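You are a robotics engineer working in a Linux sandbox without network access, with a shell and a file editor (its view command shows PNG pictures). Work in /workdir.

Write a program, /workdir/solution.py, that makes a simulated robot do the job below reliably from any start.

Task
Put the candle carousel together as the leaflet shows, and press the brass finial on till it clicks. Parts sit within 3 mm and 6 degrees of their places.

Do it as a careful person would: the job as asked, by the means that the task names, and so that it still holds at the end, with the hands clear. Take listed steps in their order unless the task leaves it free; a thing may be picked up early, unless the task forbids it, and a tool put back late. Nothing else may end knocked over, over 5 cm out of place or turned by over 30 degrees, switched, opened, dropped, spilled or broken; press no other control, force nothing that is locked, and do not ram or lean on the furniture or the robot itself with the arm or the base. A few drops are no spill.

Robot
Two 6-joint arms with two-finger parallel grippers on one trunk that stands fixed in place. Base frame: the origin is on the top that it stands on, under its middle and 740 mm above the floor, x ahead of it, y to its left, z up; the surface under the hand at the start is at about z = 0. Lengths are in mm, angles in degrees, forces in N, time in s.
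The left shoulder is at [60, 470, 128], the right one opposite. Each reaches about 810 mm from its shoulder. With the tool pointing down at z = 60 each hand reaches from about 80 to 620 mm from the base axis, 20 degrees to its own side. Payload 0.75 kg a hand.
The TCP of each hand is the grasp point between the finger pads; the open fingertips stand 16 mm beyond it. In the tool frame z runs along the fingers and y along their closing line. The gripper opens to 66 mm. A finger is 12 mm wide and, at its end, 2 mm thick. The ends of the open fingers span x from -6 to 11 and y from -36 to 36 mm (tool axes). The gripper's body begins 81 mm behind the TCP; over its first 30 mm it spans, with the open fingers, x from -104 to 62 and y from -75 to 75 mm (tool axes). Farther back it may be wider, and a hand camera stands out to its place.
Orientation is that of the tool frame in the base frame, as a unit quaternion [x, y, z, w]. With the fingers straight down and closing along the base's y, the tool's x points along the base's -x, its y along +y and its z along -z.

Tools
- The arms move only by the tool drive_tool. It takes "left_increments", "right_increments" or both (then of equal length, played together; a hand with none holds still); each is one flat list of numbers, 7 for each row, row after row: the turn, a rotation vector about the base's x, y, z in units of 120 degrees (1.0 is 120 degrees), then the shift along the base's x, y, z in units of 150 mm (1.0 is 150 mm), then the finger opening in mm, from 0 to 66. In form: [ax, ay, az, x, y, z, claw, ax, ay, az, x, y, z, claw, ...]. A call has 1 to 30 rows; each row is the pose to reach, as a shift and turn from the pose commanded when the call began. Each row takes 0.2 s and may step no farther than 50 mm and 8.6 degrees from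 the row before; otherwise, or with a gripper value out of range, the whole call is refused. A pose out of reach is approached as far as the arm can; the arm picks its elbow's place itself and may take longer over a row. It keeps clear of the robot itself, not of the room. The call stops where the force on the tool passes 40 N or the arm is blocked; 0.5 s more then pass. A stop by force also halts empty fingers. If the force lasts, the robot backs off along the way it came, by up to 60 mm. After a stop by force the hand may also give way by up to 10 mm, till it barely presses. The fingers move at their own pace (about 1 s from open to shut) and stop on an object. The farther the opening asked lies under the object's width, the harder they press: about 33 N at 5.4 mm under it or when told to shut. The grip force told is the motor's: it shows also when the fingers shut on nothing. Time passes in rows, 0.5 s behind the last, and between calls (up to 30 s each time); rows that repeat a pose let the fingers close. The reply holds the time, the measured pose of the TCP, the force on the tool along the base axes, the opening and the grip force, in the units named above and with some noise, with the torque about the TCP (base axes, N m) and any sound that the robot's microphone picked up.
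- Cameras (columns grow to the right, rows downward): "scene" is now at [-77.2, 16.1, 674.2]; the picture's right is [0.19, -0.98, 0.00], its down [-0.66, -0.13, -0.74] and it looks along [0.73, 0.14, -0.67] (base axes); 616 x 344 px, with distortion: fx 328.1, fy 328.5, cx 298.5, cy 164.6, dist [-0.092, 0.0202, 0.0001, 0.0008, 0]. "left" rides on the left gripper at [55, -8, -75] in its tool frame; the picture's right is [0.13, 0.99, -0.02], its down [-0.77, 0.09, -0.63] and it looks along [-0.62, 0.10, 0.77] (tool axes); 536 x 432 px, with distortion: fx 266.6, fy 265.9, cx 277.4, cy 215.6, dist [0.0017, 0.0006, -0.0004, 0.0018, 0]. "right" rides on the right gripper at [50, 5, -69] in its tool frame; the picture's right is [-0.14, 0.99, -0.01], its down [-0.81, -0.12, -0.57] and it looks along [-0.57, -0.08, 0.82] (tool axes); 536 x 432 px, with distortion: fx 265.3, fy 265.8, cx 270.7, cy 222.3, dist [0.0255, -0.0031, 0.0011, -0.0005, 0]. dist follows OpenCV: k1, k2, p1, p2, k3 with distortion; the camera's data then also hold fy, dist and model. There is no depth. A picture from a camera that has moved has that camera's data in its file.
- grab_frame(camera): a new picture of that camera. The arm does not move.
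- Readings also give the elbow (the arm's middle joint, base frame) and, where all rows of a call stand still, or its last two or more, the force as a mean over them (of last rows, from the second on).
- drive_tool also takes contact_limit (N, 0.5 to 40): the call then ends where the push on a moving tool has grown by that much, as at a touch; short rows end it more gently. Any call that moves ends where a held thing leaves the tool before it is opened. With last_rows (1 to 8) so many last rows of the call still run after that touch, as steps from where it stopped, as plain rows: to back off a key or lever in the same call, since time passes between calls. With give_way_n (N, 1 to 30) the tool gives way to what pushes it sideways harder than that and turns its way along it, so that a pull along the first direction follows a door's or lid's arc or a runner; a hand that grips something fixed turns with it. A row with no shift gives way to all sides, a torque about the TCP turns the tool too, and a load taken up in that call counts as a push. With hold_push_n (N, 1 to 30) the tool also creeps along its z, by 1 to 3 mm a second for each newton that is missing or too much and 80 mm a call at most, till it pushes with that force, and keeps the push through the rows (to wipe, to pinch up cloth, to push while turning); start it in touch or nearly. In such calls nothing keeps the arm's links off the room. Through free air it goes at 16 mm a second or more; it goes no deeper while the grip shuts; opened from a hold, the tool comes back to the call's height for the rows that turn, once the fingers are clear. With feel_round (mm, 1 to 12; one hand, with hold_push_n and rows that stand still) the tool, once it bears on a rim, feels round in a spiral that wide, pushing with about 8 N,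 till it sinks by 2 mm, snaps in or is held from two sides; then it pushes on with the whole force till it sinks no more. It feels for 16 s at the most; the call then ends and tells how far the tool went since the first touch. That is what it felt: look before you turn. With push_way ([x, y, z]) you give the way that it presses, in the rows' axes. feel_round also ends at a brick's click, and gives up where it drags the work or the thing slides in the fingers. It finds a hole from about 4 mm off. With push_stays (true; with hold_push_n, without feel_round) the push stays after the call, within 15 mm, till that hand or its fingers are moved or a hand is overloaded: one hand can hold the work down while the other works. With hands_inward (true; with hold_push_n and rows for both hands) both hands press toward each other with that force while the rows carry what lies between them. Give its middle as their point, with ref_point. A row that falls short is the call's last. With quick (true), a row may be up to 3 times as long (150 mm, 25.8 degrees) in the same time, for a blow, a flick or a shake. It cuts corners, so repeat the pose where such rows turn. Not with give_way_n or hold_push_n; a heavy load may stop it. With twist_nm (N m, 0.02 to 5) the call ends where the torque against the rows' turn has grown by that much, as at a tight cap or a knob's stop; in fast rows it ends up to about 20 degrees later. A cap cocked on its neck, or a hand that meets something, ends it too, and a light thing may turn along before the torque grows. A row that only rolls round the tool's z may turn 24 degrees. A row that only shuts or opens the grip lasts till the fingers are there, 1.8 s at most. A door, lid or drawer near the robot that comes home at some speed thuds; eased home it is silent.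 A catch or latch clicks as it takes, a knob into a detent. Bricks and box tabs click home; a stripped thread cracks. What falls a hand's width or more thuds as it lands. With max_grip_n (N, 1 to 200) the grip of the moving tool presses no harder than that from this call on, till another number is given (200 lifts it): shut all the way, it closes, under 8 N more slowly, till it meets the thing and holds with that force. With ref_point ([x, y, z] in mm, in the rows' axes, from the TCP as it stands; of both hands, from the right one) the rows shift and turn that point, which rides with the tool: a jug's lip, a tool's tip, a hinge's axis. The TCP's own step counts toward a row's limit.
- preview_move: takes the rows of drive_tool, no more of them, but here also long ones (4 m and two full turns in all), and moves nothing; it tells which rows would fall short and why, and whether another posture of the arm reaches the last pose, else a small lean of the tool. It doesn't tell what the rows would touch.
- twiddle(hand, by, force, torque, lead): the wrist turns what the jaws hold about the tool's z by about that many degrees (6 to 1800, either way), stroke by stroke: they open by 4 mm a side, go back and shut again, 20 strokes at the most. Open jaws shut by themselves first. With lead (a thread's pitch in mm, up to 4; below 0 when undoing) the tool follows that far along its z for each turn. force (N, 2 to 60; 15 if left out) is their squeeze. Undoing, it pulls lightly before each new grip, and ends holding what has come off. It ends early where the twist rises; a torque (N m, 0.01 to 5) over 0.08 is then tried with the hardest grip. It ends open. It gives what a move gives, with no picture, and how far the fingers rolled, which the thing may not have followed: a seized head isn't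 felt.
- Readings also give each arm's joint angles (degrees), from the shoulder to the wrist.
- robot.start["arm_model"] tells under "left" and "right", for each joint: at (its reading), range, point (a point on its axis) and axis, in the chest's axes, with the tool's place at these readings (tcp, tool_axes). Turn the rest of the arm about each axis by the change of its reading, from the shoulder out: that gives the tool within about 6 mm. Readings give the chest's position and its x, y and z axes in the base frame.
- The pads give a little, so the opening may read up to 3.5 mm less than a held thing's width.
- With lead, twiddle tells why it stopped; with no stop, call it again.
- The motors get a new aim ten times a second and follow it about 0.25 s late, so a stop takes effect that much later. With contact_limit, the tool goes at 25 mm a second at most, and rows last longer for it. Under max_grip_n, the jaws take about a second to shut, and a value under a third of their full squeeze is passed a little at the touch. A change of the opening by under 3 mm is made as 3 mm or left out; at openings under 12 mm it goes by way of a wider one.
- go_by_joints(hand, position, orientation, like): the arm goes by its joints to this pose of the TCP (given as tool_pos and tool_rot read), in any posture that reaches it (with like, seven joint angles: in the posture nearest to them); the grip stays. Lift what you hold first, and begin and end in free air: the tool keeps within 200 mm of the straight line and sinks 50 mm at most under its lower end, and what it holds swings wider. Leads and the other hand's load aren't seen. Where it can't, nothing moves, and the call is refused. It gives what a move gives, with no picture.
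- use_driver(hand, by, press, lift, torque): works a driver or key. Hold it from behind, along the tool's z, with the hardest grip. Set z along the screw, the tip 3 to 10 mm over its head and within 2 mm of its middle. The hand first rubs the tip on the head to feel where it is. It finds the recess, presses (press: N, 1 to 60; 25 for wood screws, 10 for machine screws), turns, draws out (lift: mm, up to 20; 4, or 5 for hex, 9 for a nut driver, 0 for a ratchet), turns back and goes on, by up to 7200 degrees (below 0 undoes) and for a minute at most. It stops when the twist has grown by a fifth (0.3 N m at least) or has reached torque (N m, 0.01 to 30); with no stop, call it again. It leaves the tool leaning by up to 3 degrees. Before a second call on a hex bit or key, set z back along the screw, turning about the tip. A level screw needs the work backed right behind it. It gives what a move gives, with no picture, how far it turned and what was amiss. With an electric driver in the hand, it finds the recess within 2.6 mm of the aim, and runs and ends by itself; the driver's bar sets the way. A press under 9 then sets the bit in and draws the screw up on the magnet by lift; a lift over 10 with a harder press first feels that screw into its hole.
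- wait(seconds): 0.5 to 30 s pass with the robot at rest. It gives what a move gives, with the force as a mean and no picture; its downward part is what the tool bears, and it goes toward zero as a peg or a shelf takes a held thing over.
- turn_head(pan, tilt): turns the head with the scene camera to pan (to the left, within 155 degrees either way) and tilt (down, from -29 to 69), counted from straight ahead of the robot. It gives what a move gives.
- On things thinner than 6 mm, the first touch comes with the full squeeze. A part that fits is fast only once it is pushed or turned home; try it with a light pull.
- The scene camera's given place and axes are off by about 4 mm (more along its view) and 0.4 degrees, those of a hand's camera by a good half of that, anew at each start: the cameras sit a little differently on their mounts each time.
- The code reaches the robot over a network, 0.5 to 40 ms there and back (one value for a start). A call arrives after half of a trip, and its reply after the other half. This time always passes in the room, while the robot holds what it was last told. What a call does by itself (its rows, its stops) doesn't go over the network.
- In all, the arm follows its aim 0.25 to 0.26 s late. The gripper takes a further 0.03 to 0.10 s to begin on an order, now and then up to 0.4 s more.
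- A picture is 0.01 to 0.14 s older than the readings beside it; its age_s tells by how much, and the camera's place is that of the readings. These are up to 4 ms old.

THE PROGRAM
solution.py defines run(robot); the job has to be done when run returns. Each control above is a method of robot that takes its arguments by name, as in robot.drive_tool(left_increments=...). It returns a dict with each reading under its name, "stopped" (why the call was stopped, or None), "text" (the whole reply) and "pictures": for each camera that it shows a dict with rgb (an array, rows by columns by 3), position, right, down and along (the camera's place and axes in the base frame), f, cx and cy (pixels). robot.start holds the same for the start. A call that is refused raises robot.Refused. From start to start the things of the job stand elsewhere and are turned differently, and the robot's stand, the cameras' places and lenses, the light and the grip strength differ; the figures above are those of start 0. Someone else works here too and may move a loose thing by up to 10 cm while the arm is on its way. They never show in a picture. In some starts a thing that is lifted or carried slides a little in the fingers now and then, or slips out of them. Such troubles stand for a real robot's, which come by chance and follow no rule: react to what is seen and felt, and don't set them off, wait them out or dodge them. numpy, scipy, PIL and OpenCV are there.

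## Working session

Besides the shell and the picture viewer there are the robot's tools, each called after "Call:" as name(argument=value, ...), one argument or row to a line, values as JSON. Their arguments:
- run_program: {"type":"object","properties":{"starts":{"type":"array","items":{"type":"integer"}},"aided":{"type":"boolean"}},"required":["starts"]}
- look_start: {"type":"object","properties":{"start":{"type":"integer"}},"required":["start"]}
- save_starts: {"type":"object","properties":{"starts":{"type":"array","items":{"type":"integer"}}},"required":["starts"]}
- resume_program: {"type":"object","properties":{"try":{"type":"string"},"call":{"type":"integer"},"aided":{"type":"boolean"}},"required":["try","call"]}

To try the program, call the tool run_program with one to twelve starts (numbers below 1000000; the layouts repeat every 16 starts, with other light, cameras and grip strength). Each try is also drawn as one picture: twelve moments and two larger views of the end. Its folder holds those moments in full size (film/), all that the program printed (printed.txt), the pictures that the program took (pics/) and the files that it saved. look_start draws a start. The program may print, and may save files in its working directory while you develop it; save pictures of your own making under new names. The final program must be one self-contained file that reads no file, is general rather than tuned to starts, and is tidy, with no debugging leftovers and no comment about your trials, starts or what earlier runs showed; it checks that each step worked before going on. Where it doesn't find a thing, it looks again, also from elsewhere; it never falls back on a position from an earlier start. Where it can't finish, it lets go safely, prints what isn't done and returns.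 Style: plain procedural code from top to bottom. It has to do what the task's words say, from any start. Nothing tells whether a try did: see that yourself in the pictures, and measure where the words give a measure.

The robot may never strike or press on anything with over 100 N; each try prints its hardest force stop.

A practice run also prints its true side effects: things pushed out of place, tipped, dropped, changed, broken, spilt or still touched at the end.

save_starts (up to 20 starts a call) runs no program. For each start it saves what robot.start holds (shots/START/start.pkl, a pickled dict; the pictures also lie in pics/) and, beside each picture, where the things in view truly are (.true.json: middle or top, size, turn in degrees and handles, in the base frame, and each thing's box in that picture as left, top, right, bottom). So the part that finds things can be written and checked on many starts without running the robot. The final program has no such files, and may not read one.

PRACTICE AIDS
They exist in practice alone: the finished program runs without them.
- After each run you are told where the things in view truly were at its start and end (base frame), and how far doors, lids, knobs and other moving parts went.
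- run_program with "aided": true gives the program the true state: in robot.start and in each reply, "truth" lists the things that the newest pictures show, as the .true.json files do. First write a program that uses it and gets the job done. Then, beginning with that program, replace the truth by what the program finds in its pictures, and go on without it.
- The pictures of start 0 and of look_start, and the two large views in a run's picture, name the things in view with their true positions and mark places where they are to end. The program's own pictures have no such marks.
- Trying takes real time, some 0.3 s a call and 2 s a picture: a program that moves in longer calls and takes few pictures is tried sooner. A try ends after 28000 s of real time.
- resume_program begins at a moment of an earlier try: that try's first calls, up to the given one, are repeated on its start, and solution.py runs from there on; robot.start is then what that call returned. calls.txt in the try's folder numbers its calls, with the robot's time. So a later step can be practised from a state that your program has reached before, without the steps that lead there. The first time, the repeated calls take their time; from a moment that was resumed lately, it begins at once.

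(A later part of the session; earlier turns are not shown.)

```bash
cd /workdir && cat dev/src/85_* dev/src/90_*
```

```text
# ---------------------------------------------------------------- planning how to take a part and where to put it

# For each part: its width between the pads, the turns that leave it alike, and the spots (x, z) to take it by, the best first.
ROUND = range(0, 360, 10)
HOLDS = {"spindle": (9.6, (0, 180), ((0, 70), (0, 100))), "toadstool": (27.8, ROUND, ((0, 38.6),)),
         "tree": (26, ROUND, ((0, 22), (0, 37))), "pillar": (17.6, ROUND, ((0, 64.5), (0, 113))),
         "candle": (14.1, ROUND, ((0, 42), (0, 56))), "cross": (22, (0, 90, 180, 270), ((30, 5), (46, 5))),
         "hub": (53, ROUND, ((0, 10),)), "vane": (11.4, (0,), ((14, 6.5), (28, 6.5), (42, 6.5))),
         "finial": (21.4, ROUND, ((0, 25.6),))}
PAD = np.array([3, 0, 8.5])  # the spot between the fingers that holds a part, in the tool's frame


def width_of(world, name):
    return HOLDS[name][0] * world.size


def spots_of(world, name):
    return np.insert(HOLDS[name][2], 1, 0, 1) * world.size


def room_in_hand(world, name, tools):
    """How far a part stays from all of the hand but the pads, for tool poses in the part's frame."""
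    hand = hand_balls(width_of(world, name))
    hand = carried(tools, hand[hand[:, 2] < -20])
    return (cKDTree(world.shapes[name].skin).query(hand[..., :3], distance_upper_bound=50)[0] - hand[..., 3]).min(1)


def grips(world, name):
    """The proper ways to hold a part: the tool's poses in the part's frame, and what speaks against each."""
    spots = spots_of(world, name)
    courses = range(0, 180, 15) if name == "spindle" else (0,) if HOLDS[name][1] is ROUND else (0, 180)
    spot, course, tilt, roll = np.array(list(product(range(len(spots)), courses, range(0, 130, 6), (0, 180)))).T
    tools = shift(spots[spot]) @ pointing(course, tilt, roll) @ shift(-PAD)
    free = room_in_hand(world, name, tools)
    costs = 0.5 * spot + 0.6 * (roll > 0) + (np.maximum(0, tilt - 40) / 25) ** 2 + np.exp(-free / 2)
    return Record(tools=tools[free > 0.5], costs=costs[free > 0.5])


def stations(room, arm, tools, opening, lift):
    """How awkward it is to stand at each of the tool poses and to rise from there, and the postures for it."""
    low, high = (np.stack([joints_for(arm, shift(Z * z) @ tools, bend) for bend in (1, -1)]) for z in (0, lift))
    ease = np.minimum(leeway(low), leeway(high))
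    costs = 4 * np.exp(-ease / 3) + (low[..., 3] / 130) ** 2 + (abs(high - low).max(-1) / 30) ** 2
    costs = np.where(ease > 1, costs, np.inf)
    low, high = (np.where((costs[0] <= costs[1])[..., None], *joints) for joints in (low, high))
    costs = costs.min(0)
    for joints in (low, high):
        valid = np.isfinite(costs)
        bulk = arm_balls(arm, joints[valid], hand_balls(min(66, opening)))
        free = gaps(room, bulk, 14)
        crowding = (bulk[..., 3] / 8 * (np.exp(-free / 4) - np.exp(-14 / 4))).sum(1)
        costs[valid] += np.where(free.min(1) > 0, crowding, np.inf)
    return costs, low


def best_stations(world, room, arm, name, pose, tools, lift):
    """For each grip, the best of the part's like turns to stand at: its cost, the part's pose and the posture."""
    poses = pose @ turn(Z, HOLDS[name][1])
    costs, joints = stations(room, arm, poses[:, None] @ tools, width_of(world, name) + 12, lift)
    best = costs.argmin(0), np.arange(len(tools))
    return Record(costs=costs[best], poses=poses[best[0]], joints=joints[best])


def seat_pose(seat):
    return place_of(seat.carrier) @ seat.pose


def free_seats(world, name, table):
    """The seats in which, as far as is known, nothing stands."""
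    taken = np.array([-1000 * Z] + [place_of(part)[:3, 3] for part in world.parts
                                    if (part.seat if table is HOMES else part.known and part.parent.name != "hand")])
    free = [seat for seat in seats(world, name, table) if norm(taken - seat_pose(seat)[:3, 3], axis=1).min() > 4]
    if name == "spindle":  # its two holes are to lie side by side before the arm that brings the figures
        for seat in free:
            seat.pose = seat.pose @ turn(Z, 90 + heading(apply(inverse(seat_pose(seat)), SHOULDERS["left"])))
    return free


def remoteness(name, pose):
    """Pillars and candles go first to the seats that are farthest from the arm on their tray's side."""
    return norm(pose[:3, 3] - SHOULDERS["right"]) / 20 if name in ("pillar", "candle") else 0


def gate_over(room, arm, joints, seat, bulk):
    """The way from the open to just above a seat, if there is one."""
    hover = joints_for(arm, shift(Z * (seat.depth + 12)) @ tool_at(arm, joints), bend_of(joints))
    gate = way_out(room, arm, hover, bulk)
    return gate if gate.tightest > 1 and gate.free > 12 else None


def proper_picks(world, arm, name):
    """Picks whose grip also serves in a free seat. A pillar or candle may go on from its seat to a farther one."""
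    held, homes, room = grips(world, name), free_seats(world, name, HOMES), surroundings(world)
    goals = [best_stations(world, room, arm, name, seat_pose(seat), held.tools, seat.depth + 12) for seat in homes]
    for part in named(world, name):
        pose = place_of(part)
        onward = [(seat, goal) for seat, goal in zip(homes, goals)
                  if not part.seat or remoteness(name, seat_pose(seat)) > remoteness(name, pose) + 3]
        if part.known and any(np.isfinite(goal.costs).any() for _, goal in onward):
            pick = best_stations(world, surroundings(world, [part]), arm, name, pose, held.tools, 25)
            whim = part.setbacks * 2 * world.random.uniform(0.5, 1.5, len(held.tools))
            for seat, goal in onward:
                costs = pick.costs + held.costs + goal.costs + whim + 4 * bool(part.seat) - remoteness(name, seat_pose(seat))
                for i in np.argsort(costs)[:4]:
                    yield Record(cost=costs[i], part=part, arm=arm, joints=pick.joints[i], seat=seat, goal=goal.joints[i],
                                 grip=inverse(pose) @ pick.poses[i] @ held.tools[i])


def rough_picks(world, arm, name):
    """Picks that serve only to lay a part down in a better way; the fingers may close on it askew."""
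    for part in named(world, name):
        if part.known and not part.seat:
            pose = place_of(part)
            course, tilt, roll = np.array(list(product(range(-90, 91, 10), range(0, 75, 6), range(-90, 91, 15)))).T
            tools = pointing(course + heading(middle_of(part) - SHOULDERS[arm.name]), tilt, roll)
            tools = np.vstack([shift(spot + Z * rise) @ tools @ shift(-PAD) for spot in apply(pose, spots_of(world, name))
                               for rise in (0, 2.5)])
            held = inverse(pose) @ tools
            skews = np.arcsin(norm(held[:, [0, 2] if name in ("vane", "cross") else [2], 1], axis=1).clip(0, 1)) / DEG
            tools, held, skews = (rows[skews < 55] for rows in (tools, held, skews))
            costs, joints = stations(surroundings(world, [part]), arm, tools, width_of(world, name) + 16, 20)
            costs += 40 + (skews / 15) ** 2 + part.setbacks * 2 * world.random.uniform(0.5, 1.5, len(costs))
            for i in np.argsort(costs)[:60]:
                yield Record(cost=costs[i], part=part, arm=arm, joints=joints[i], seat=None, grip=held[i])


def plan_pick(world, name):
    """Chooses a part, an arm, a grip, how wide to open the fingers and the way in."""
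    room = surroundings(world)
    for picks in (proper_picks, rough_picks):
        options = [pick for arm in world.arms for pick in picks(world, arm, name) if np.isfinite(pick.cost)]
        for pick in sorted(options, key=lambda pick: pick.cost):
            rest = surroundings(world, [pick.part])
            loaded = np.vstack([hand_balls(width_of(world, name)), carried(inverse(pick.grip), part_balls(pick.part))])
            if pick.seat and not gate_over(rest, pick.arm, pick.goal, pick.seat, loaded + [0, 0, 0, 1]):
                continue
            for spare in (26, 18, 12):
                pick.opening = min(66, width_of(world, name) + spare)
                hand = hand_balls(pick.opening)
                pick.gate = way_out(room, pick.arm, pick.joints, hand)
                tightest = min(pick.gate.tightest, *clearance(room, pick.arm, pick.joints[None], hand))
                if tightest > (spare - 12) / 6 and pick.gate.free > 12:
                    return pick
    raise Trouble(f"no grip reaches the {name}")


def resting_places(world, part):
    """Free spots on the table, as seats without depth, and the free seats in the part's rack."""
    rests = RESTS[part.name][STEADY[part.name]]
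    rests = shift(np.outer(-apply(rests, part.shape.corners)[..., 2].min(1), Z)) @ rests
    spots = world.random.uniform((250, -560, 0), (680, 560, 0), (6000, 3))
    poses = shift(spots) @ turn(Z, world.random.uniform(0, 360, len(spots))) @ np.resize(rests, (len(spots), 4, 4))
    points = apply(poses, some(part.shape.skin, 20))
    free = surroundings(world).coarse.query(apply(place_of(world.table), points), distance_upper_bound=25)[0].min(1) > 25
    poses = poses[free & (room_on_table(world, points).min(1) > 50)]
    return free_seats(world, part.name, RACKS) + [Record(carrier=world.table, pose=pose, depth=0) for pose in poses[:600]]


def plan_place(world, arm):
    """Chooses where the held part goes: home if the grip allows it, else to a place from which another grip does."""
    part, room, homes = arm.load, surroundings(world), free_seats(world, arm.load.name, HOMES)

    def options_for(places):
        goals = [best_stations(world, room, arm, part.name, seat_pose(seat), inverse(part.pose)[None], seat.depth + 12)
                 for seat in places]
        return [Record(cost=goal.costs[0], joints=goal.joints[0], carrier=seat.carrier, depth=seat.depth,
                       pose=inverse(place_of(seat.carrier)) @ goal.poses[0], home=places is homes)
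                for seat, goal in zip(places, goals) if np.isfinite(goal.costs[0])]

    def first_open(options):
        for seat in sorted(options, key=lambda seat: seat.cost - seat.home * remoteness(part.name, seat_pose(seat))):
            seat.gate = np.isfinite(seat.cost) and gate_over(room, arm, seat.joints, seat, bulk_of(arm))
            if seat.gate:
                return seat

    if part.misses < 3 and (seat := first_open(options_for(homes))):
        return seat
    held = grips(world, part.name)
    finals = [held.costs + np.min([best_stations(world, room, other, part.name, seat_pose(seat), held.tools, seat.depth + 12).costs
                                   for seat in homes], 0) for other in world.arms]
    options = sorted(options_for(resting_places(world, part)), key=lambda seat: seat.cost - 5 * bool(seat.depth))[:120]
    for seat in options:
        seat.cost += min((best_stations(world, room, other, part.name, seat_pose(seat), held.tools[best], 25).costs + costs[best]).min()
                         for other, costs in zip(world.arms, finals) for best in [np.argsort(costs)[:12]])
    if seat := first_open(options):
        return seat
    raise Trouble(f"there is no place for the {part.name}")


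# ---------------------------------------------------------------- the steps of the job

def raised(pose, height):
    return shift(Z * height) @ pose


def make_way(world, arm, postures):
    """Parks the other arm if it is near any of the postures."""
    room, other = surroundings(world, world.bodies, floor=-500), partner(world, arm)
    room.company = [posture(other)]
    if clearance(room, arm, np.array(postures), FIST).min() < ROOMY:
        park(world, other)


def fetch(world, name):
    """Takes up a part of that name."""
    pick = plan_pick(world, name)
    arm, part, planned = pick.arm, pick.part, place_of(pick.part)
    note("PICK", name, arm.name, planned[:3, 3].round(), pick.cost, pick.joints.round(), "tilt", angle(pick.grip[:3, 2], -Z), apply(pick.grip, PAD), pick.opening, pick.gate.tightest, pick.gate.free)  # DEV
    tool, spot = planned @ pick.grip, apply(pick.grip, PAD)
    make_way(world, arm, [pick.gate.joints, pick.joints])
    back_out(world, arm)
    set_claw(world, arm, pick.opening)
    travel(world, arm, pick.gate.joints)
    part.setbacks += 1
    for doubt in (3, 1):
        loosen(world, part, doubt, doubt)
        if not track(world, part, [take_view(world, arm)]) and doubt > 1:
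            snapshot(world, "lost", world.views[-1:], part)  # DEV
            forget(world, part)
            raise Trouble(f"the {name} is not where it was")
        snapshot(world, "pick", world.views[-1:], part)  # DEV
        if norm(apply(place_of(part), spot) - apply(planned, spot)) > 9 or angle(place_of(part)[:3, 2], planned[:3, 2]) > 12:
            return
        goal = shift(apply(place_of(part), spot) - apply(planned, spot)) @ tool
        if doubt > 1:
            glide(world, arm, shift(6 * unit(place_of(arm.hand)[:3, 3] - goal[:3, 3]) + 2 * Z) @ goal)
    glide(world, arm, goal, 4)
    line_up(world, arm, goal, PAD, 0.8)
    set_claw(world, arm, 0, max_grip_n=25)
    note("gap", arm.gap, width_of(world, name))  # DEV
    if arm.gap < width_of(world, name) / 2:
        set_claw(world, arm, pick.opening)
        forget(world, part)
        raise Trouble(f"the fingers missed the {name}")
    attach(world, part, arm.hand)
    arm.load, arm.held_gap, part.seat, part.misses = part, arm.gap, None, 0
    glide(world, arm, raised(place_of(arm.hand), 22), 4, freely=False)
    back_out(world, arm)


def release(world, arm, carrier):
    part, arm.load = arm.load, None
    attach(world, part, carrier)
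    loosen(world, part, 1.5, 3)
    set_claw(world, arm, arm.gap + 14)
    back_out(world, arm)
    return part


def look_at_work(world, arm, seat):
    """Measures the held part and its seat with both hands' cameras."""
    views = [take_view(world, each) for each in world.arms]
    if seat.home:
        track_carousel(world, views)
    else:
        loosen(world, seat.carrier, (2, 2, 0), (0, 0, 1))
        track(world, seat.carrier, views, 0.3)
    found = track_load(world, arm, views)
    snapshot(world, "work", views, arm.load)  # DEV
    if not found:
        raise Trouble(f"the {arm.load.name} is not seen in the hand")


def tool_for(arm, seat, height):
    """The tool's pose that holds the part so high over its seat."""
    return seat_pose(seat) @ shift(Z * height) @ inverse(arm.load.pose)


def height_over(seat, part):
    return (inverse(seat_pose(seat)) @ place_of(part))[2, 3]


def enter(world, arm, seat, mouth):
    """Lines the part up just over the mouth of its seat, and dips it in by the shoulder alone, which keeps it on its line."""
    part = arm.load
    for offset in (0 * Z, 0 * Z, *spokes(4) * 0.8):
        if abs(height_over(seat, part) - mouth - 5) > 2:
            glide(world, arm, tool_for(arm, seat, mouth + 5), 4)
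        look_at_work(world, arm, seat)
        joints = joints_for(arm, shift(offset) @ tool_for(arm, seat, mouth - 0.5), bend_of(posture(arm)))
        if not np.isfinite(joints).all():
            break
        upward = np.eye(6)[1] / levers(arm, joints, place_of(part)[:3, 3])[2, 1] / DEG
        line_up(world, arm, tool_at(arm, joints + 4.5 * upward), part.pose[:3, 3], 0.3)
        for depth in (4, 5.5):
            follow(world, arm, posture(arm) - np.outer((0.5, 1), upward * (height_over(seat, part) - mouth + depth)), freely=False)
            note("enter", offset, (inverse(seat_pose(seat)) @ place_of(part))[:3, 3] - Z * mouth, "F", world.reply[arm.name + "_contact_force"])  # DEV
            if height_over(seat, part) < mouth - 3:
                look_at_work(world, arm, seat)
                note("entered", (inverse(seat_pose(seat)) @ place_of(part))[:3, 3] - Z * mouth, angle(seat_pose(seat)[:3, 2], place_of(part)[:3, 2]))  # DEV
                if height_over(seat, part) < mouth - 2:
                    return
                break
        glide(world, arm, raised(place_of(arm.hand), 6), 3, freely=False)
    raise Trouble(f"the {part.name} did not go into its seat")


def sink(world, arm, seat, height):
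    """Slides the part down its seat's axis to that height."""
    tool = place_of(arm.hand)
    glide(world, arm, shift(seat_pose(seat)[:3, 2] * (height - height_over(seat, arm.load))) @ tool, 4, freely=False)


def insert(world, arm, seat):
    """Puts the held part into its seat and pushes it home."""
    part = arm.load
    hover = joints_for(arm, tool_for(arm, seat, seat.depth + 5), bend_of(seat.joints))
    points = apply(seat_pose(seat) @ shift(Z * (seat.depth + 5)), np.vstack([some(part.shape.skin, 30), spokes(30) * 9]))
    watch(world, arm, [seat.gate.joints, seat.joints, hover], points)
    if seat.home:
        track_carousel(world, [take_view(world, partner(world, arm))])
    travel(world, arm, seat.gate.joints)
    look_at_work(world, arm, seat)
    glide(world, arm, tool_for(arm, seat, seat.depth + 12))
    enter(world, arm, seat, seat.depth)
    if part.name == "cross":
        enter(world, arm, seat, 12 * world.size)
    sink(world, arm, seat, -1.5)
    for force in (8, 14, 20, 26, 32) if part.name == "finial" else (3, 6, 10):
        note("sunk", (inverse(seat_pose(seat)) @ place_of(part))[:3, 3], "F", world.reply[arm.name + "_contact_force"])  # DEV
        if world.clicks if part.name == "finial" else height_over(seat, part) < 0.7:
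            break
        press(world, arm, place_of(part)[:3, 3], -force * Z)
    follow(world, arm, posture(arm), freely=False)


def deliver(world, arm):
    """Puts the held part in its place, or else lays it down for a better grip."""
    part = arm.load
    track_load(world, arm, [take_view(world, arm)])
    snapshot(world, "held", world.views[-1:], part)  # DEV
    seat = plan_place(world, arm)
    note("PLACE", part.name, seat.carrier.name, seat_pose(seat)[:3, 3].round(), seat.cost, seat.joints.round(), seat.gate.tightest, seat.gate.free)  # DEV
    part.misses += 1
    world.clicks = 0
    if seat.depth:
        insert(world, arm, seat)
    else:
        make_way(world, arm, [seat.gate.joints, seat.joints])
        travel(world, arm, seat.gate.joints)
        glide(world, arm, tool_for(arm, seat, 12))
        sink(world, arm, seat, 0.5)
    release(world, arm, seat.carrier if seat.home else world.table)
    views = [take_view(world, each) for each in (world.arms if seat.depth else [arm])]
    if seat.home:
        track_carousel(world, views)
    found = track(world, part, views)
    snapshot(world, "placed", views, part)  # DEV
    if not found:
        forget(world, part)
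        raise Trouble(f"the {part.name} is not where it was put")
    if seat.home and settle(world, part):
        track(world, part, views)
    note("PLACED", part.name, bool(part.seat))  # DEV


def turn_rotor(world, rotor, degrees):
    """Turns the hub by as much of that angle as an arm can, with open fingers astride one of its vanes."""
    vanes = [part for part in named(world, "vane") if part.seat]
    held, centre, options = grips(world, "vane"), shift(place_of(rotor)[:3, 3]), []
    spots = shift(apply(held.tools, PAD))
    tools = np.vstack([spots @ shift(Z * 2) @ turn(Z, skew) @ inverse(spots) @ held.tools for skew in (0, -15, 15, -30, 30)])
    tools = tools[apply(tools, PAD)[:, 0] > 20]
    room, fixed = surroundings(world), surroundings(world, vanes)
    for share, arm, vane in product((1, 0.5), world.arms, vanes):
        sweep = centre @ turn(Z, np.linspace(0, degrees * share + np.sign(degrees) * 6, 9)) @ inverse(centre)
        costs, joints = stations(room, arm, place_of(vane) @ tools, 30, 20)
        ends, _ = stations(fixed, arm, sweep[-1] @ place_of(vane) @ tools, 30, 20)
        options += [Record(cost=costs[i] + ends[i] + 6 / share, arm=arm, vane=vane, grip=tools[i], joints=joints[i], sweep=sweep)
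                    for i in np.nonzero(np.isfinite(costs + ends))[0]]
    for option in sorted(options, key=lambda option: option.cost):
        arm, gate = option.arm, way_out(room, option.arm, option.joints, hand_balls(30))
        path = joints_for(arm, option.sweep @ tool_at(arm, option.joints), bend_of(option.joints))
        if gate.tightest > 2 and leeway(path).min() > 1 and abs(np.diff(path, axis=0)).max() < 25:
            note("TURN", degrees, arm.name, option.cost)  # DEV
            make_way(world, arm, [gate.joints, *path])
            set_claw(world, arm, 30)
            travel(world, arm, gate.joints)
            glide(world, arm, place_of(option.vane) @ option.grip)
            line_up(world, arm, place_of(option.vane) @ option.grip, PAD, 1.5)
            follow(world, arm, np.linspace(path[:-1], path[1:], 3)[1:].swapaxes(0, 1).reshape(-1, 6))
            rotor.pose = rotor.pose @ turn(Z, heading(option.sweep[-1][:3, 0]) - np.sign(degrees) * 6)
            loosen(world, rotor, 0, (0, 0, 6))
            glide(world, arm, raised(place_of(arm.hand), 20))
            back_out(world, arm)
            track_carousel(world, [take_view(world, arm)])
            snapshot(world, "turned", world.views[-1:], rotor)  # DEV
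            return
    raise Trouble("no arm can turn the hub")


def next_step(world):
    """Does the next thing that is needed. False once every part is in its place."""
    for arm in world.arms:
        if arm.load:
            deliver(world, arm)
            return True
    name = next((part.name for part in world.parts if not part.seat), None)
    if name is None:
        return False
    wanted = [part for part in named(world, name) if not part.seat]
    if not any(part.known for part in wanted):
        raise Trouble(f"the {name} was not found")
    if name == "vane" and len(wanted) < 6:
        hub = named(world, "hub")[0]
        toward = heading(SHOULDERS["left"] - middle_of(hub))
        degrees = min((wrap(toward - heading(seat_pose(seat)[:3, 0])) for seat in free_seats(world, name, HOMES)), key=abs)
        if abs(degrees) > 20:
            turn_rotor(world, hub, degrees)
            return True
    fetch(world, name)
    return True


def recover(world):
    """Gets the hands into the open and looks everything over, from more and more places while something is missing."""
    for arm in (*world.arms, world.arms[0]):
        with suppress(Trouble):
            park(world, arm)
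    for count in (4, 6, 6):
        survey(world, count, [middle_of(world.bodies[0]), *likely_places(world)])
        if all(body.known for body in world.bodies):
            break


def run(robot):
    robot = watched(robot)  # DEV
    for attempt in range(4):
        world = new_world(robot, attempt)
        try:
            calibrate(world)
            survey(world, 10)
            break
        except Trouble as trouble:
            print(trouble)
    troubles, shaken = 0, not all(body.known for body in world.bodies)
    for _ in range(120):
        try:
            checkpoint(world)  # DEV
            if shaken:
                shaken = False
                recover(world)
            if not next_step(world):
                break
        except Trouble as trouble:
            note("TROUBLE", trouble)  # DEV
            troubles, shaken = troubles + 1, True
            if troubles > 6:
                break
    print("not fitted:", [part.name for part in world.parts if not part.seat])
```

```bash
cd /workdir && cat dev/src/50_* dev/src/60_*
```

```text
# ---------------------------------------------------------------- fitting shapes to the edges in pictures

OPPONENT = np.array([[1 / 3, 1 / 3, 1 / 3], [0.8, -0.8, 0], [0.45, 0.45, -0.9]], np.float32)


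def blur(image, sigma):
    return cv2.GaussianBlur(image, (0, 0), sigma)


def read_at(image, pixels, how=cv2.INTER_LINEAR):
    return cv2.remap(image, pixels.astype(np.float32), None, how)


def new_view(world, picture, arm):
    """Keeps a picture, with the place it was taken from as a thing in the filter."""
    view = world.views.pop(0) if len(world.views) == KEPT_VIEWS else new_thing(world, "view")
    world.views.append(view)
    if arm is None:
        put(world, view, world.head, shift(-HEAD) @ camera_reading(picture), 1, 0.1)
    else:
        put(world, view, arm.camera, np.eye(4), 0.1, 0.03)
    attach(world, view, world.table)
    view.picture, view.arm, view.colours = picture, arm, {}
    view.robot = carried(inverse(place_of(view)), np.vstack([arm_balls(a, posture(a), hand_balls(a.gap)) for a in world.arms]))
    rgb = np.asarray(picture["rgb"], np.float32) / 255
    view.light = blur(rgb ** 2.2, 0.6) @ OPPONENT.T
    tone = blur(rgb, 0.8) @ OPPONENT.T
    dx, dy = (cv2.Sobel(tone, -1, *way, scale=1 / 8) / (tone[..., :1] + 0.1) for way in ((1, 0), (0, 1)))
    xx, yy, xy = ((a * b).sum(2) for a, b in ((dx, dx), (dy, dy), (dx, dy)))
    view.grain = {0: np.dstack([xx - yy, 2 * xy]) / (xx + yy + 0.02 ** 2)[..., None]}
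    return view


def grain(view, sigma):
    """How clearly an edge passes near each pixel, with its normal as a doubled angle."""
    if sigma not in view.grain:
        view.grain[sigma] = blur(view.grain[0], sigma) * np.float32(np.hypot(1, sigma / 2))
    return view.grain[sigma]


def doubled(tangents):
    x, y = np.moveaxis(unit(tangents), -1, 0)
    return np.stack([y * y - x * x, -2 * x * y], -1)


def project(view, points):
    """Pixels of points that are given in the camera's frame."""
    lens, depth = view.picture, np.maximum(points[..., 2], 1e-3)
    k1, k2, p1, p2 = map(float, lens["dist"][:4])
    x, y = np.clip(points[..., 0] / depth, -1.8, 1.8), np.clip(points[..., 1] / depth, -1.4, 1.4)
    r = x * x + y * y
    gain = 1 + r * (k1 + k2 * r) + 2 * (p1 * y + p2 * x)
    return np.stack([lens["f"] * (x * gain + p2 * r) + lens["cx"], lens["fy"] * (y * gain + p1 * r) + lens["cy"]], -1)


def in_picture(view, pixels):
    return ((pixels > 5) & (pixels < np.array(view.picture["rgb"].shape[1::-1]) - 6)).all(-1)


def hidden(form, eye, points, margin=0.0):
    """Which of the points a shape hides from the eye; all in the shape's frame."""
    rays, centres = points - eye, form.centres - eye
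    along, reach = unit(rays) @ centres.T, form.radii + abs(margin)
    i, j = np.nonzero(((centres ** 2).sum(1) - along ** 2 < reach ** 2) & (along - reach < norm(rays, axis=1)[:, None]))
    closing = np.einsum("kpc,kc->kp", form.normals[j], rays[i])
    share = (form.offsets + margin - form.normals @ eye)[j] / np.where(abs(closing) < 1e-9, 1e-9, closing)
    through = np.where(closing < 0, share, 0).max(1, initial=0) < np.where(closing >= 0, share, 1).min(1, initial=1)
    return np.bincount(i[through], minlength=len(points)) > 0


def behind_balls(bulk, points):
    """Which of the points lie behind the balls, as seen from the origin."""
    along = np.clip(unit(points) @ bulk[:, :3].T, 15, norm(points, axis=1)[:, None])
    return (norm(along[..., None] * unit(points)[:, None] - bulk[:, :3], axis=2) < bulk[:, 3] + 0.7).any(1)


def behind_things(world, eye, points, but=()):
    """Which of the points in the room are hidden by known things."""
    lost = np.zeros(len(points), bool)
    for body in world.bodies:
        if body.known and not any(body is other for other in but):
            back = inverse(place_of(body))
            lost |= hidden(body.shape, apply(back, eye), apply(back, points), 0.7)
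    return lost


def outline(form, eye):
    """The edge samples that face the eye or form the silhouette, and which samples do the latter."""
    sight = unit(eye - form.point)
    a, b = (sight * form.first).sum(1), (sight * form.second).sum(1)
    rim = ((a > 0) != (b > 0)) & (form.kind <= CREASE)
    return np.nonzero(rim | ((np.minimum(a, b) > 0.1) & (form.kind > OUTLINE)))[0], rim


def showing(world, view, thing, most=400):
    """The thing's edge samples that should show in a view, about three pixels apart."""
    form, T, camera = thing.shape, place_of(thing), place_of(view)
    M = inverse(camera) @ T
    eye = inverse(M)[:3, 3]
    picks = outline(form, eye)[0]
    pixels = project(view, apply(M, form.point[picks]))
    lengths = norm(project(view, apply(M, form.point[picks] + form.along[picks])) - pixels, axis=1)
    steps = np.minimum(lengths / 3, 1) * in_picture(view, pixels)
    picks = picks[np.diff(np.floor(np.cumsum(steps * min(1, most / (steps.sum() + 1))) + 1e-6), prepend=0) > 0]
    points = form.point[picks] + 0.15 * (form.first[picks] + form.second[picks])
    if thing.name == "fingers":
        return picks
    return picks[~(hidden(form, eye, points) | behind_balls(view.robot, apply(M, points))
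                   | behind_things(world, camera[:3, 3], apply(T, points), [thing]))]


def imaged(view, form, M, picks):
    """Pixels and tangents of edge samples, and how the pixels follow a shift, a turn and growth of the shape."""
    points = form.point[picks]
    pixels = project(view, apply(M, points))
    D = np.stack([project(view, apply(M, points + way * 0.01)) - pixels for way in np.eye(3)], -1) * 100
    J = np.concatenate([D, np.cross(points[:, None], D), D @ points[..., None]], 2)
    return pixels, (D @ form.along[picks, :, None])[..., 0], J


def match_edges(view, form, M, picks, reach):
    """For each sample: how far off the picture's edge lies, how clear it is, and what moves the sample toward it."""
    pixels, tangents, J = imaged(view, form, M, picks)
    along = unit(tangents)
    across = along[:, ::-1] * [1, -1]
    across *= np.sign(np.einsum("ni,nij,nj->n", across, J[..., :3], form.outward[picks]) + 1e-9)[:, None]
    ticks = np.arange(-reach - 1, reach + 1.01, 0.5)
    spots = pixels[:, None] + across[:, None] * ticks[:, None]
    profile = sum(read_at(view.light, spots + along[:, None] * k, cv2.INTER_CUBIC) for k in (-1.2, 0, 1.2))
    slope = profile[:, 2:] - profile[:, :-2]
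    step = norm(slope, axis=2) * np.where((form.kind[picks, None] == HOLE) & (slope[..., 0] < 0), 0.4, 1)
    clarity = np.maximum(0, (read_at(grain(view, 0), spots[:, 2:-2]) * doubled(along)[:, None]).sum(2))
    clarity *= (step[:, 1:-1] >= step[:, :-2]) & (step[:, 1:-1] > step[:, 2:])
    best, rows = (clarity * np.exp(-0.75 * (ticks[2:-2] / reach) ** 2)).argmax(1), np.arange(len(picks))
    a, b, c = (step[rows, best + k] for k in range(3))
    off = ticks[best + 2] + 0.25 * np.clip((a - c) / np.minimum(a - 2 * b + c, -1e-6), -1, 1)
    return off, clarity[rows, best], np.c_[np.einsum("ni,nij->nj", across, J), np.ones(len(picks))]


def nudged(M, d):
    return M @ twist(d[:6]) @ np.diag([1 + d[6]] * 3 + [1])


def rough_fit(world, form, sights, root):
    """Searches the whole range of doubt for the errors that lay the shape on edges."""
    flows = []
    for sight, rows in zip(sights, root):
        picks = some(sight.picks, min(150, len(sight.picks)))
        pixels, tangents, J = imaged(sight.view, form, sight.M, picks)
        flows.append((sight.view, pixels, doubled(tangents), J @ rows[:7]))
    flow = np.vstack([f[3].reshape(-1, root.shape[2]) for f in flows])
    power, ways = np.linalg.eigh(flow.T @ flow * 2 / len(flow))
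    swing, ways = np.sqrt(power[power > 0.1]), ways[:, power > 0.1]
    if swing.max(initial=0) < 1.5:
        return []
    tries = np.vstack([0 * swing, world.random.normal(size=(int(min(4000, 150 * swing.max())), len(swing)))])
    for sigma in (s for s in (6, 6, 3, 3, 3, 1.5, 1.5, 1.5) if s <= max(1.5, swing.max() / 2)):
        errs = tries @ ways.T
        score = sum((read_at(grain(view, sigma), pixels + (J @ errs.T).transpose(2, 0, 1)) * normals).sum((1, 2))
                    for view, pixels, normals, J in flows) * 2 / len(flow) - 0.004 * (errs ** 2).sum(1)
        best = tries[np.argsort(-score)[:20]]
        scatter = world.random.normal(size=(400, len(swing))) * np.minimum(0.5, 0.5 * sigma / swing)
        tries = np.vstack([best, np.repeat(best, 20, 0) + scatter])
    return [ways @ best[0]]


def fine_fit(form, sights, root, z):
    """Draws the shape onto the nearest edges, from the given errors on."""
    for reach in (4, 3, 2, 2):
        found = [match_edges(s.view, form, nudged(s.M, rows @ z), s.picks, reach) for s, rows in zip(sights, root)]
        J = np.vstack([f[2] @ rows for f, rows in zip(found, root)])
        wanted, clarity = np.hstack([f[0] for f in found]) + J @ z, np.hstack([f[1] for f in found])
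        for _ in range(4):
            weight = 2 * clarity / (1 + ((wanted - J @ z) * 4 / reach) ** 2)
            firmness = J.T @ (J * weight[:, None]) + np.eye(len(z))
            z = np.linalg.solve(firmness, J.T @ (weight * wanted))
    hits = clarity * (abs(wanted - J @ z) < 0.9)
    return Record(quality=hits.mean(), count=len(hits), errors=z, firmness=firmness)


def fit(world, thing, views):
    """Lays a thing's shape on the edges in the views. Tells how well it fits; changes nothing."""
    form, T = thing.shape, place_of(thing)
    sights = [Record(view=view, picks=showing(world, view, thing), M=inverse(place_of(view)) @ T) for view in views]
    sights = [sight for sight in sights if len(sight.picks) >= 8]
    if not sights:
        return Record(quality=0.0, count=0)
    H = np.zeros((len(sights), 8, len(world.spread)))
    H[:, :6] = [adjoint(inverse(T)) @ (leverage(world, thing) - leverage(world, sight.view)) for sight in sights]
    H[:, 6, 0] = thing.name not in FIXED_SIZE
    H = H.reshape(-1, len(world.spread))
    misfit = [*errors(0.8, 0.3), 0.02, 0.3] if thing.name in FURNITURE[1:] else [*errors(0.12, 0.1), 0.003, 0.2]
    S = H @ world.spread @ H.T + np.diag(np.tile(misfit, len(sights)) ** 2)
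    root = np.linalg.cholesky(S)
    parts = root.reshape(len(sights), 8, -1)
    starts = [np.zeros(len(S))] + rough_fit(world, form, sights, parts)
    best = max((fine_fit(form, sights, parts, z) for z in starts), key=lambda f: f.quality - 0.002 * f.errors @ f.errors)
    best.gain = np.linalg.solve(root, H @ world.spread).T
    return best


def adopt(world, fitted):
    """Takes a fit into the filter."""
    world.spread -= fitted.gain @ (np.eye(len(fitted.errors)) - inverse(fitted.firmness)) @ fitted.gain.T
    world.spread = (world.spread + world.spread.T) / 2
    correct(world, fitted.gain @ fitted.errors)


# ---------------------------------------------------------------- searching pictures for things

# For each colour: log(red / green), log(green / blue) and log(brightness), then how far each of them varies.
PALETTE = np.array([(-0.5, 0.29, 4.7, 0.22, 0.2, 0.5), (0.65, 0.6, 5.3, 0.2, 0.28, 0.4), (0.95, 0.13, 4.95, 0.35, 0.25, 0.5),
                    (0.27, 0.18, 4.45, 0.15, 0.16, 0.4), (0.04, 0.1, 5.45, 0.1, 0.12, 0.45),
                    (0.3, 0.8, 4.7, 0.16, 0.27, 0.6), (0.24, 0.4, 5.15, 0.13, 0.17, 0.5), (0, 0, 5, 0.2, 0.2, 0.6)],
                   np.float32)
BENCH = np.array([[150, -640], [820, 640]])
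ASPECTS = unit([d for d in product(range(-2, 3), repeat=3) if max(map(abs, d)) == 2] + np.array([0.03, 0.02, 0.01]))


def likeness(view, colour):
    """How well each pixel matches a colour."""
    if colour not in view.colours:
        red, green, blue = np.log(blur(np.asarray(view.picture["rgb"], np.float32), 1) + 8).transpose(2, 0, 1)
        tint = np.dstack([red - green, green - blue, np.maximum(red, green)])
        view.colours[colour] = np.exp(-0.5 * (((tint - PALETTE[colour, :3]) / PALETTE[colour, 3:]) ** 2).sum(2))
    return view.colours[colour]


def aspects(form):
    """For each side from which a shape may be seen: some edge samples and some points of its surface."""
    if form.aspects is None:
        edges, spots, skin = [], [], some(np.arange(len(form.skin)), 150)
        for eye in form.middle + ASPECTS * (250 + 2 * form.radius):
            picks, rim = outline(form, eye)
            weight = np.cumsum(norm(form.along[picks], axis=1) * (1 + rim[picks]))
            picks = picks[np.searchsorted(weight, np.linspace(0, weight[-1], 100, endpoint=False))]
            lifted = form.point[picks] + 0.15 * (form.first[picks] + form.second[picks])
            edges.append(some(picks[~hidden(form, eye, lifted)], 40))
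            spots.append(some(skin[~hidden(form, eye, form.skin[skin], -0.3)], 16))
        form.aspects = np.array(edges), np.array(spots)
    return form.aspects


def find_table_edges(world, view):
    """The table's far edge and its two ends, as frames whose x axis points off the table."""
    M, middle = inverse(place_of(view)) @ place_of(world.table), middle_of(named(world, "base")[0]) * [1, 1, 0]
    for side, span in ((0, (-520, 520)), (90, (-150, 300)), (-90, (-300, 150))):
        lines = (shift(middle) @ turn(Z, side + np.arange(-8, 8, 0.4))[:, None]
                 @ shift(np.outer(np.arange(*((380, 800) if side else (150, 450)), 3), X))).reshape(-1, 4, 4)
        score = 0
        for x in (-8, 8):
            pixels = project(view, apply(M @ lines, X * x + np.outer(np.linspace(*span, 50), Y)))
            score += (read_at(grain(view, 1.5), pixels) * doubled(np.gradient(pixels, axis=1))).sum((1, 2))
        world.table_edges.append(lines[score.argmax()])


def room_on_table(world, points):
    """How far points are from the table's edges."""
    return np.min([points[..., 0] - BENCH[0, 0]] + [-apply(inverse(edge), points)[..., 0] for edge in world.table_edges], 0)


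def clear_of(view, bulk):
    """A mask of the pixels that the balls leave uncovered."""
    mask, bulk = np.ones(view.picture["rgb"].shape[:2], np.float32), bulk[bulk[:, 2] > bulk[:, 3] + 8]
    for pixel, radius in zip(project(view, bulk[:, :3]).round(), view.picture["f"] * bulk[:, 3] / bulk[:, 2]):
        cv2.circle(mask, (int(pixel[0]), int(pixel[1])), int(radius + 0.7), 0, -1)
    return mask


def unexplained(world, view):
    """What is left of a view without the robot, the known parts and the known edges."""
    back = inverse(place_of(view))
    free = clear_of(view, np.vstack([view.robot] + [carried(back @ place_of(part), np.insert(part.shape.skin, 3, 1.7, 1))
                                                    for part in world.parts if part.known]))
    novel = cv2.erode(free, np.ones((3, 3)))
    for body in world.bodies:
        if body.known and body.name in FURNITURE:
            pixels, tangents, _ = imaged(view, body.shape, back @ place_of(body), showing(world, view, body, 2000))
            ends = (pixels[:, None] + unit(tangents)[:, None] * [[-2], [2]]) * 16
            cv2.polylines(novel, list(ends.round().astype(np.int32)), False, 0.2, 3, cv2.LINE_8, 4)
    for edge in world.table_edges:
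        band = apply(back @ place_of(world.table) @ edge @ shift(np.outer(range(-700, 700, 50), Y)),
                     np.array([(-14, 0, 0), (14, 0, 0), (14, 50, 0), (-14, 50, 0)]))
        for piece in band[band[..., 2].min(1) > 40]:
            cv2.fillConvexPoly(novel, project(view, piece).round().astype(np.int32), 0)
    return Record(view=view, back=back, open=clear_of(view, view.robot), free=free, grain={0: grain(view, 0) * novel[..., None]})


def resemblance(form, poses, leftovers, sigma):
    """How much the views look as if the shape stood at each of the poses."""
    edges, spots = aspects(form)
    total, weights = np.zeros(len(poses)), np.zeros(len(poses))
    for left in leftovers:
        M = left.back @ poses
        middles = apply(M, form.middle)
        seen = np.nonzero(in_picture(left.view, project(left.view, middles)))[0]
        if len(seen):
            M, middles = M[seen], middles[seen]
            side = (np.einsum("ni,nij->nj", middles, M[:, :3, :3]) @ ASPECTS.T).argmin(1)
            pixels, onward, inside = (project(left.view, apply(M, points).astype(np.float32)) for points in (
                form.point[edges][side], (form.point + form.along)[edges][side], form.skin[spots][side]))
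            edged = (read_at(grain(left, sigma), pixels) * doubled(onward - pixels)).sum(2)
            edged = np.tanh(2 * edged).reshape(len(seen), 8, -1).mean(2)
            painted = sum(read_at(likeness(left.view, colour), inside) * (form.paint[spots][side] == colour)
                          for colour in set(form.paint))
            painted = (painted * read_at(left.free, inside)).mean(1)
            weight = np.minimum(1, form.radius * 12 / norm(middles, axis=1))
            total[seen] += weight * (edged.mean(1) - 0.3 * edged.std(1) + 0.1) * (painted + 0.05)
            weights[seen] += weight * read_at(left.open, inside).mean(1) ** 2
    return total / (weights + 0.5)


def relief(world):
    """The height of the trays and the base over the table, on a 4 mm grid."""
    heights = np.zeros(np.ptp(BENCH, axis=0)[::-1] // 4 + 1, np.float32)
    for body in world.bodies:
        if body.known and body.name in ("base", "pillar tray", "vane tray"):
            points = apply(inverse(place_of(world.table)) @ place_of(body), body.shape.skin)
            cells = (np.clip(points[:, :2], *BENCH) - BENCH[0]) // 4
            np.maximum.at(heights, tuple(cells.T[::-1].astype(int)), points[:, 2])
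    return heights


def guesses(world, name, leftovers):
    """Poses worth a closer look: in the part's seats, and at rest wherever there is something of its colour."""
    form, random, table = world.shapes[name], world.random, place_of(world.table)
    turns = RESTS[name] @ shift(-form.skin[form.paint == form.paint.min()].mean(0))
    lying = random.integers(len(turns), size=(300, 300))
    spots, heights = random.uniform(*BENCH, (300, 300, 2)), relief(world) * (name not in FURNITURE)
    levels = read_at(heights, (spots - BENCH[0]) / 4) - apply(turns, form.corners)[..., 2].min(1)[lying]
    total, weights = 0, 0.5
    for left in leftovers:
        pixels = project(left.view, apply(left.back @ table, np.dstack([spots, levels])).astype(np.float32))
        busy = 0.05 + blur(norm(left.grain[0], axis=2), 4) if name not in FURNITURE else 1
        total += read_at(blur(likeness(left.view, form.paint.min()) * left.free, 2) * busy, pixels)
        weights += read_at(left.free, pixels)
    odds = (total / weights).astype(float).ravel() ** 3 + 1e-12
    odds *= spots[..., 1].ravel() * {"vane tray": 1, "pillar tray": -1}.get(name, 0) >= 0
    odds *= room_on_table(world, np.dstack([spots, levels])).ravel() > 0
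    picks = random.choice(len(odds), 8000, p=odds / odds.sum())
    yaws = random.uniform(-1, 1, len(picks)) * (45 if name in FURNITURE else 180)
    leans = random.normal(size=(len(picks), 6)) * errors(0, 30) * random.random((len(picks), 1)) ** 2
    poses = (shift(np.insert(spots.reshape(-1, 2)[picks], 2, 0, 1)) @ turn(Z, yaws)
             @ twist(leans * (name not in FURNITURE)) @ turns[lying.ravel()[picks]])
    points = apply(poses, np.vstack([some(form.corners, 60), some(form.skin, 20)]))
    poses[:, 2, 3] += (read_at(heights, (points[..., :2] - BENCH[0]) / 4 - 0.5) - points[..., 2]).max(1)
    seated = [place_of(seat.carrier) @ seat.pose @ turn(Z, range(0, 360, 6))
              for seat in seats(world, name, RACKS) + seats(world, name, HOMES)]
    return np.vstack([table @ poses, *seated])


def best_guesses(world, name, views, count):
    """The most promising poses for a kind of thing, each improved by trial and error, the best first."""
    form = world.shapes[name]
    leftovers = [unexplained(world, view) for view in views]
    poses = guesses(world, name, leftovers)
    scores, middles, kept = resemblance(form, poses, leftovers, 3), apply(poses, form.middle), []
    for _ in range(count):
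        kept.append(scores.argmax())
        scores[norm(middles - middles[kept[-1]], axis=1) < form.radius / 2] *= 0.85
        scores[kept[-1]] = -1
    poses = poses[kept] @ shift(form.middle)
    free = np.array([2, 2, 0, 0, 0, 0.7] if name in FURNITURE else [0.8, 0.8, 0.4, 1.2, 1.2, 1.5])
    for sigma, step in ((3, 12), (3, 8), (3, 6), (3, 4), (1.5, 4), (1.5, 2), (1.5, 2), (1.5, 1), (0, 1), (0, 0.5)):
        moves = world.random.normal(size=(30, count, 6)) * free * errors(step, step) * np.linspace(0, 1.3, 30)[:, None, None]
        tries = shift(poses[:, :3, 3]) @ twist(moves) @ shift(-poses[:, :3, 3]) @ poses
        scores = resemblance(form, tries.reshape(-1, 4, 4) @ shift(-form.middle), leftovers, sigma).reshape(30, count)
        poses, scores = tries[scores.argmax(0), np.arange(count)], scores.max(0)
    order = np.argsort(-scores)
    return poses[order] @ shift(-form.middle), scores[order]


def overlaps(world, thing):
    """Whether a part would sit inside something else."""
    points = apply(place_of(thing), some(thing.shape.skin, 60))
    depths = [outside(other.shape, apply(inverse(place_of(other)), points)) + (3 if other.name in FURNITURE else -1)
              for other in world.bodies if other.known and other is not thing
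              and norm(middle_of(other) - middle_of(thing)) < other.shape.radius + thing.shape.radius]
    return thing.name not in FURNITURE and any(np.mean(depth < 0) > 0.25 for depth in depths)


def try_at(world, thing, pose, views):
    """Fits a thing of unknown place near a pose, in the views that show most of it."""
    put(world, thing, world.table, inverse(place_of(world.table)) @ pose)
    loosen(world, thing, *(((12, 12, 0), (0, 0, 2)) if thing.name in FURNITURE else (3, 6)))
    if overlaps(world, thing):
        return Record(quality=0.0, count=0)
    return fit(world, thing, sorted(views, key=lambda view: -len(showing(world, view, thing)))[:4])


def find(world, name, views, least):
    """Searches the views for the things of that name whose places aren't known; they must fit at least so well."""
    missing = [body for body in named(world, name) if not body.known]
    if missing:
        poses, scores = best_guesses(world, name, views, 16 + 3 * len(missing))
        poses, scores = (rows[scores > max(0.08, scores[0] / 2)] for rows in (poses, scores))
        if name == "vane":  # but for its peg it looks alike from both sides
            poses, scores = np.vstack([poses, poses @ shift(Z * 11.5 * world.size) @ turn(X, 180)]), np.tile(scores, 2)
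        fits = [try_at(world, missing[0], pose, views) for pose in poses]
        merits = np.array([f.quality * f.count / (f.count + 10) + (min(score, 0.3) - 0.25) / 2 for f, score in zip(fits, scores)])
        for i in np.argsort(-merits - 0.03 * poses[:, 2, 2]):
            if missing and merits[i] > least:
                fitted = try_at(world, missing[0], poses[i], views)
                if fitted.quality > 0.9 * fits[i].quality:
                    note("find", name, middle_of(missing[0]).round(), scores[i], fitted.quality, fitted.count, merits[i])  # DEV
                    adopt(world, fitted)
                    if not overlaps(world, missing[0]):
                        missing.pop(0).known = True
    return not missing
```

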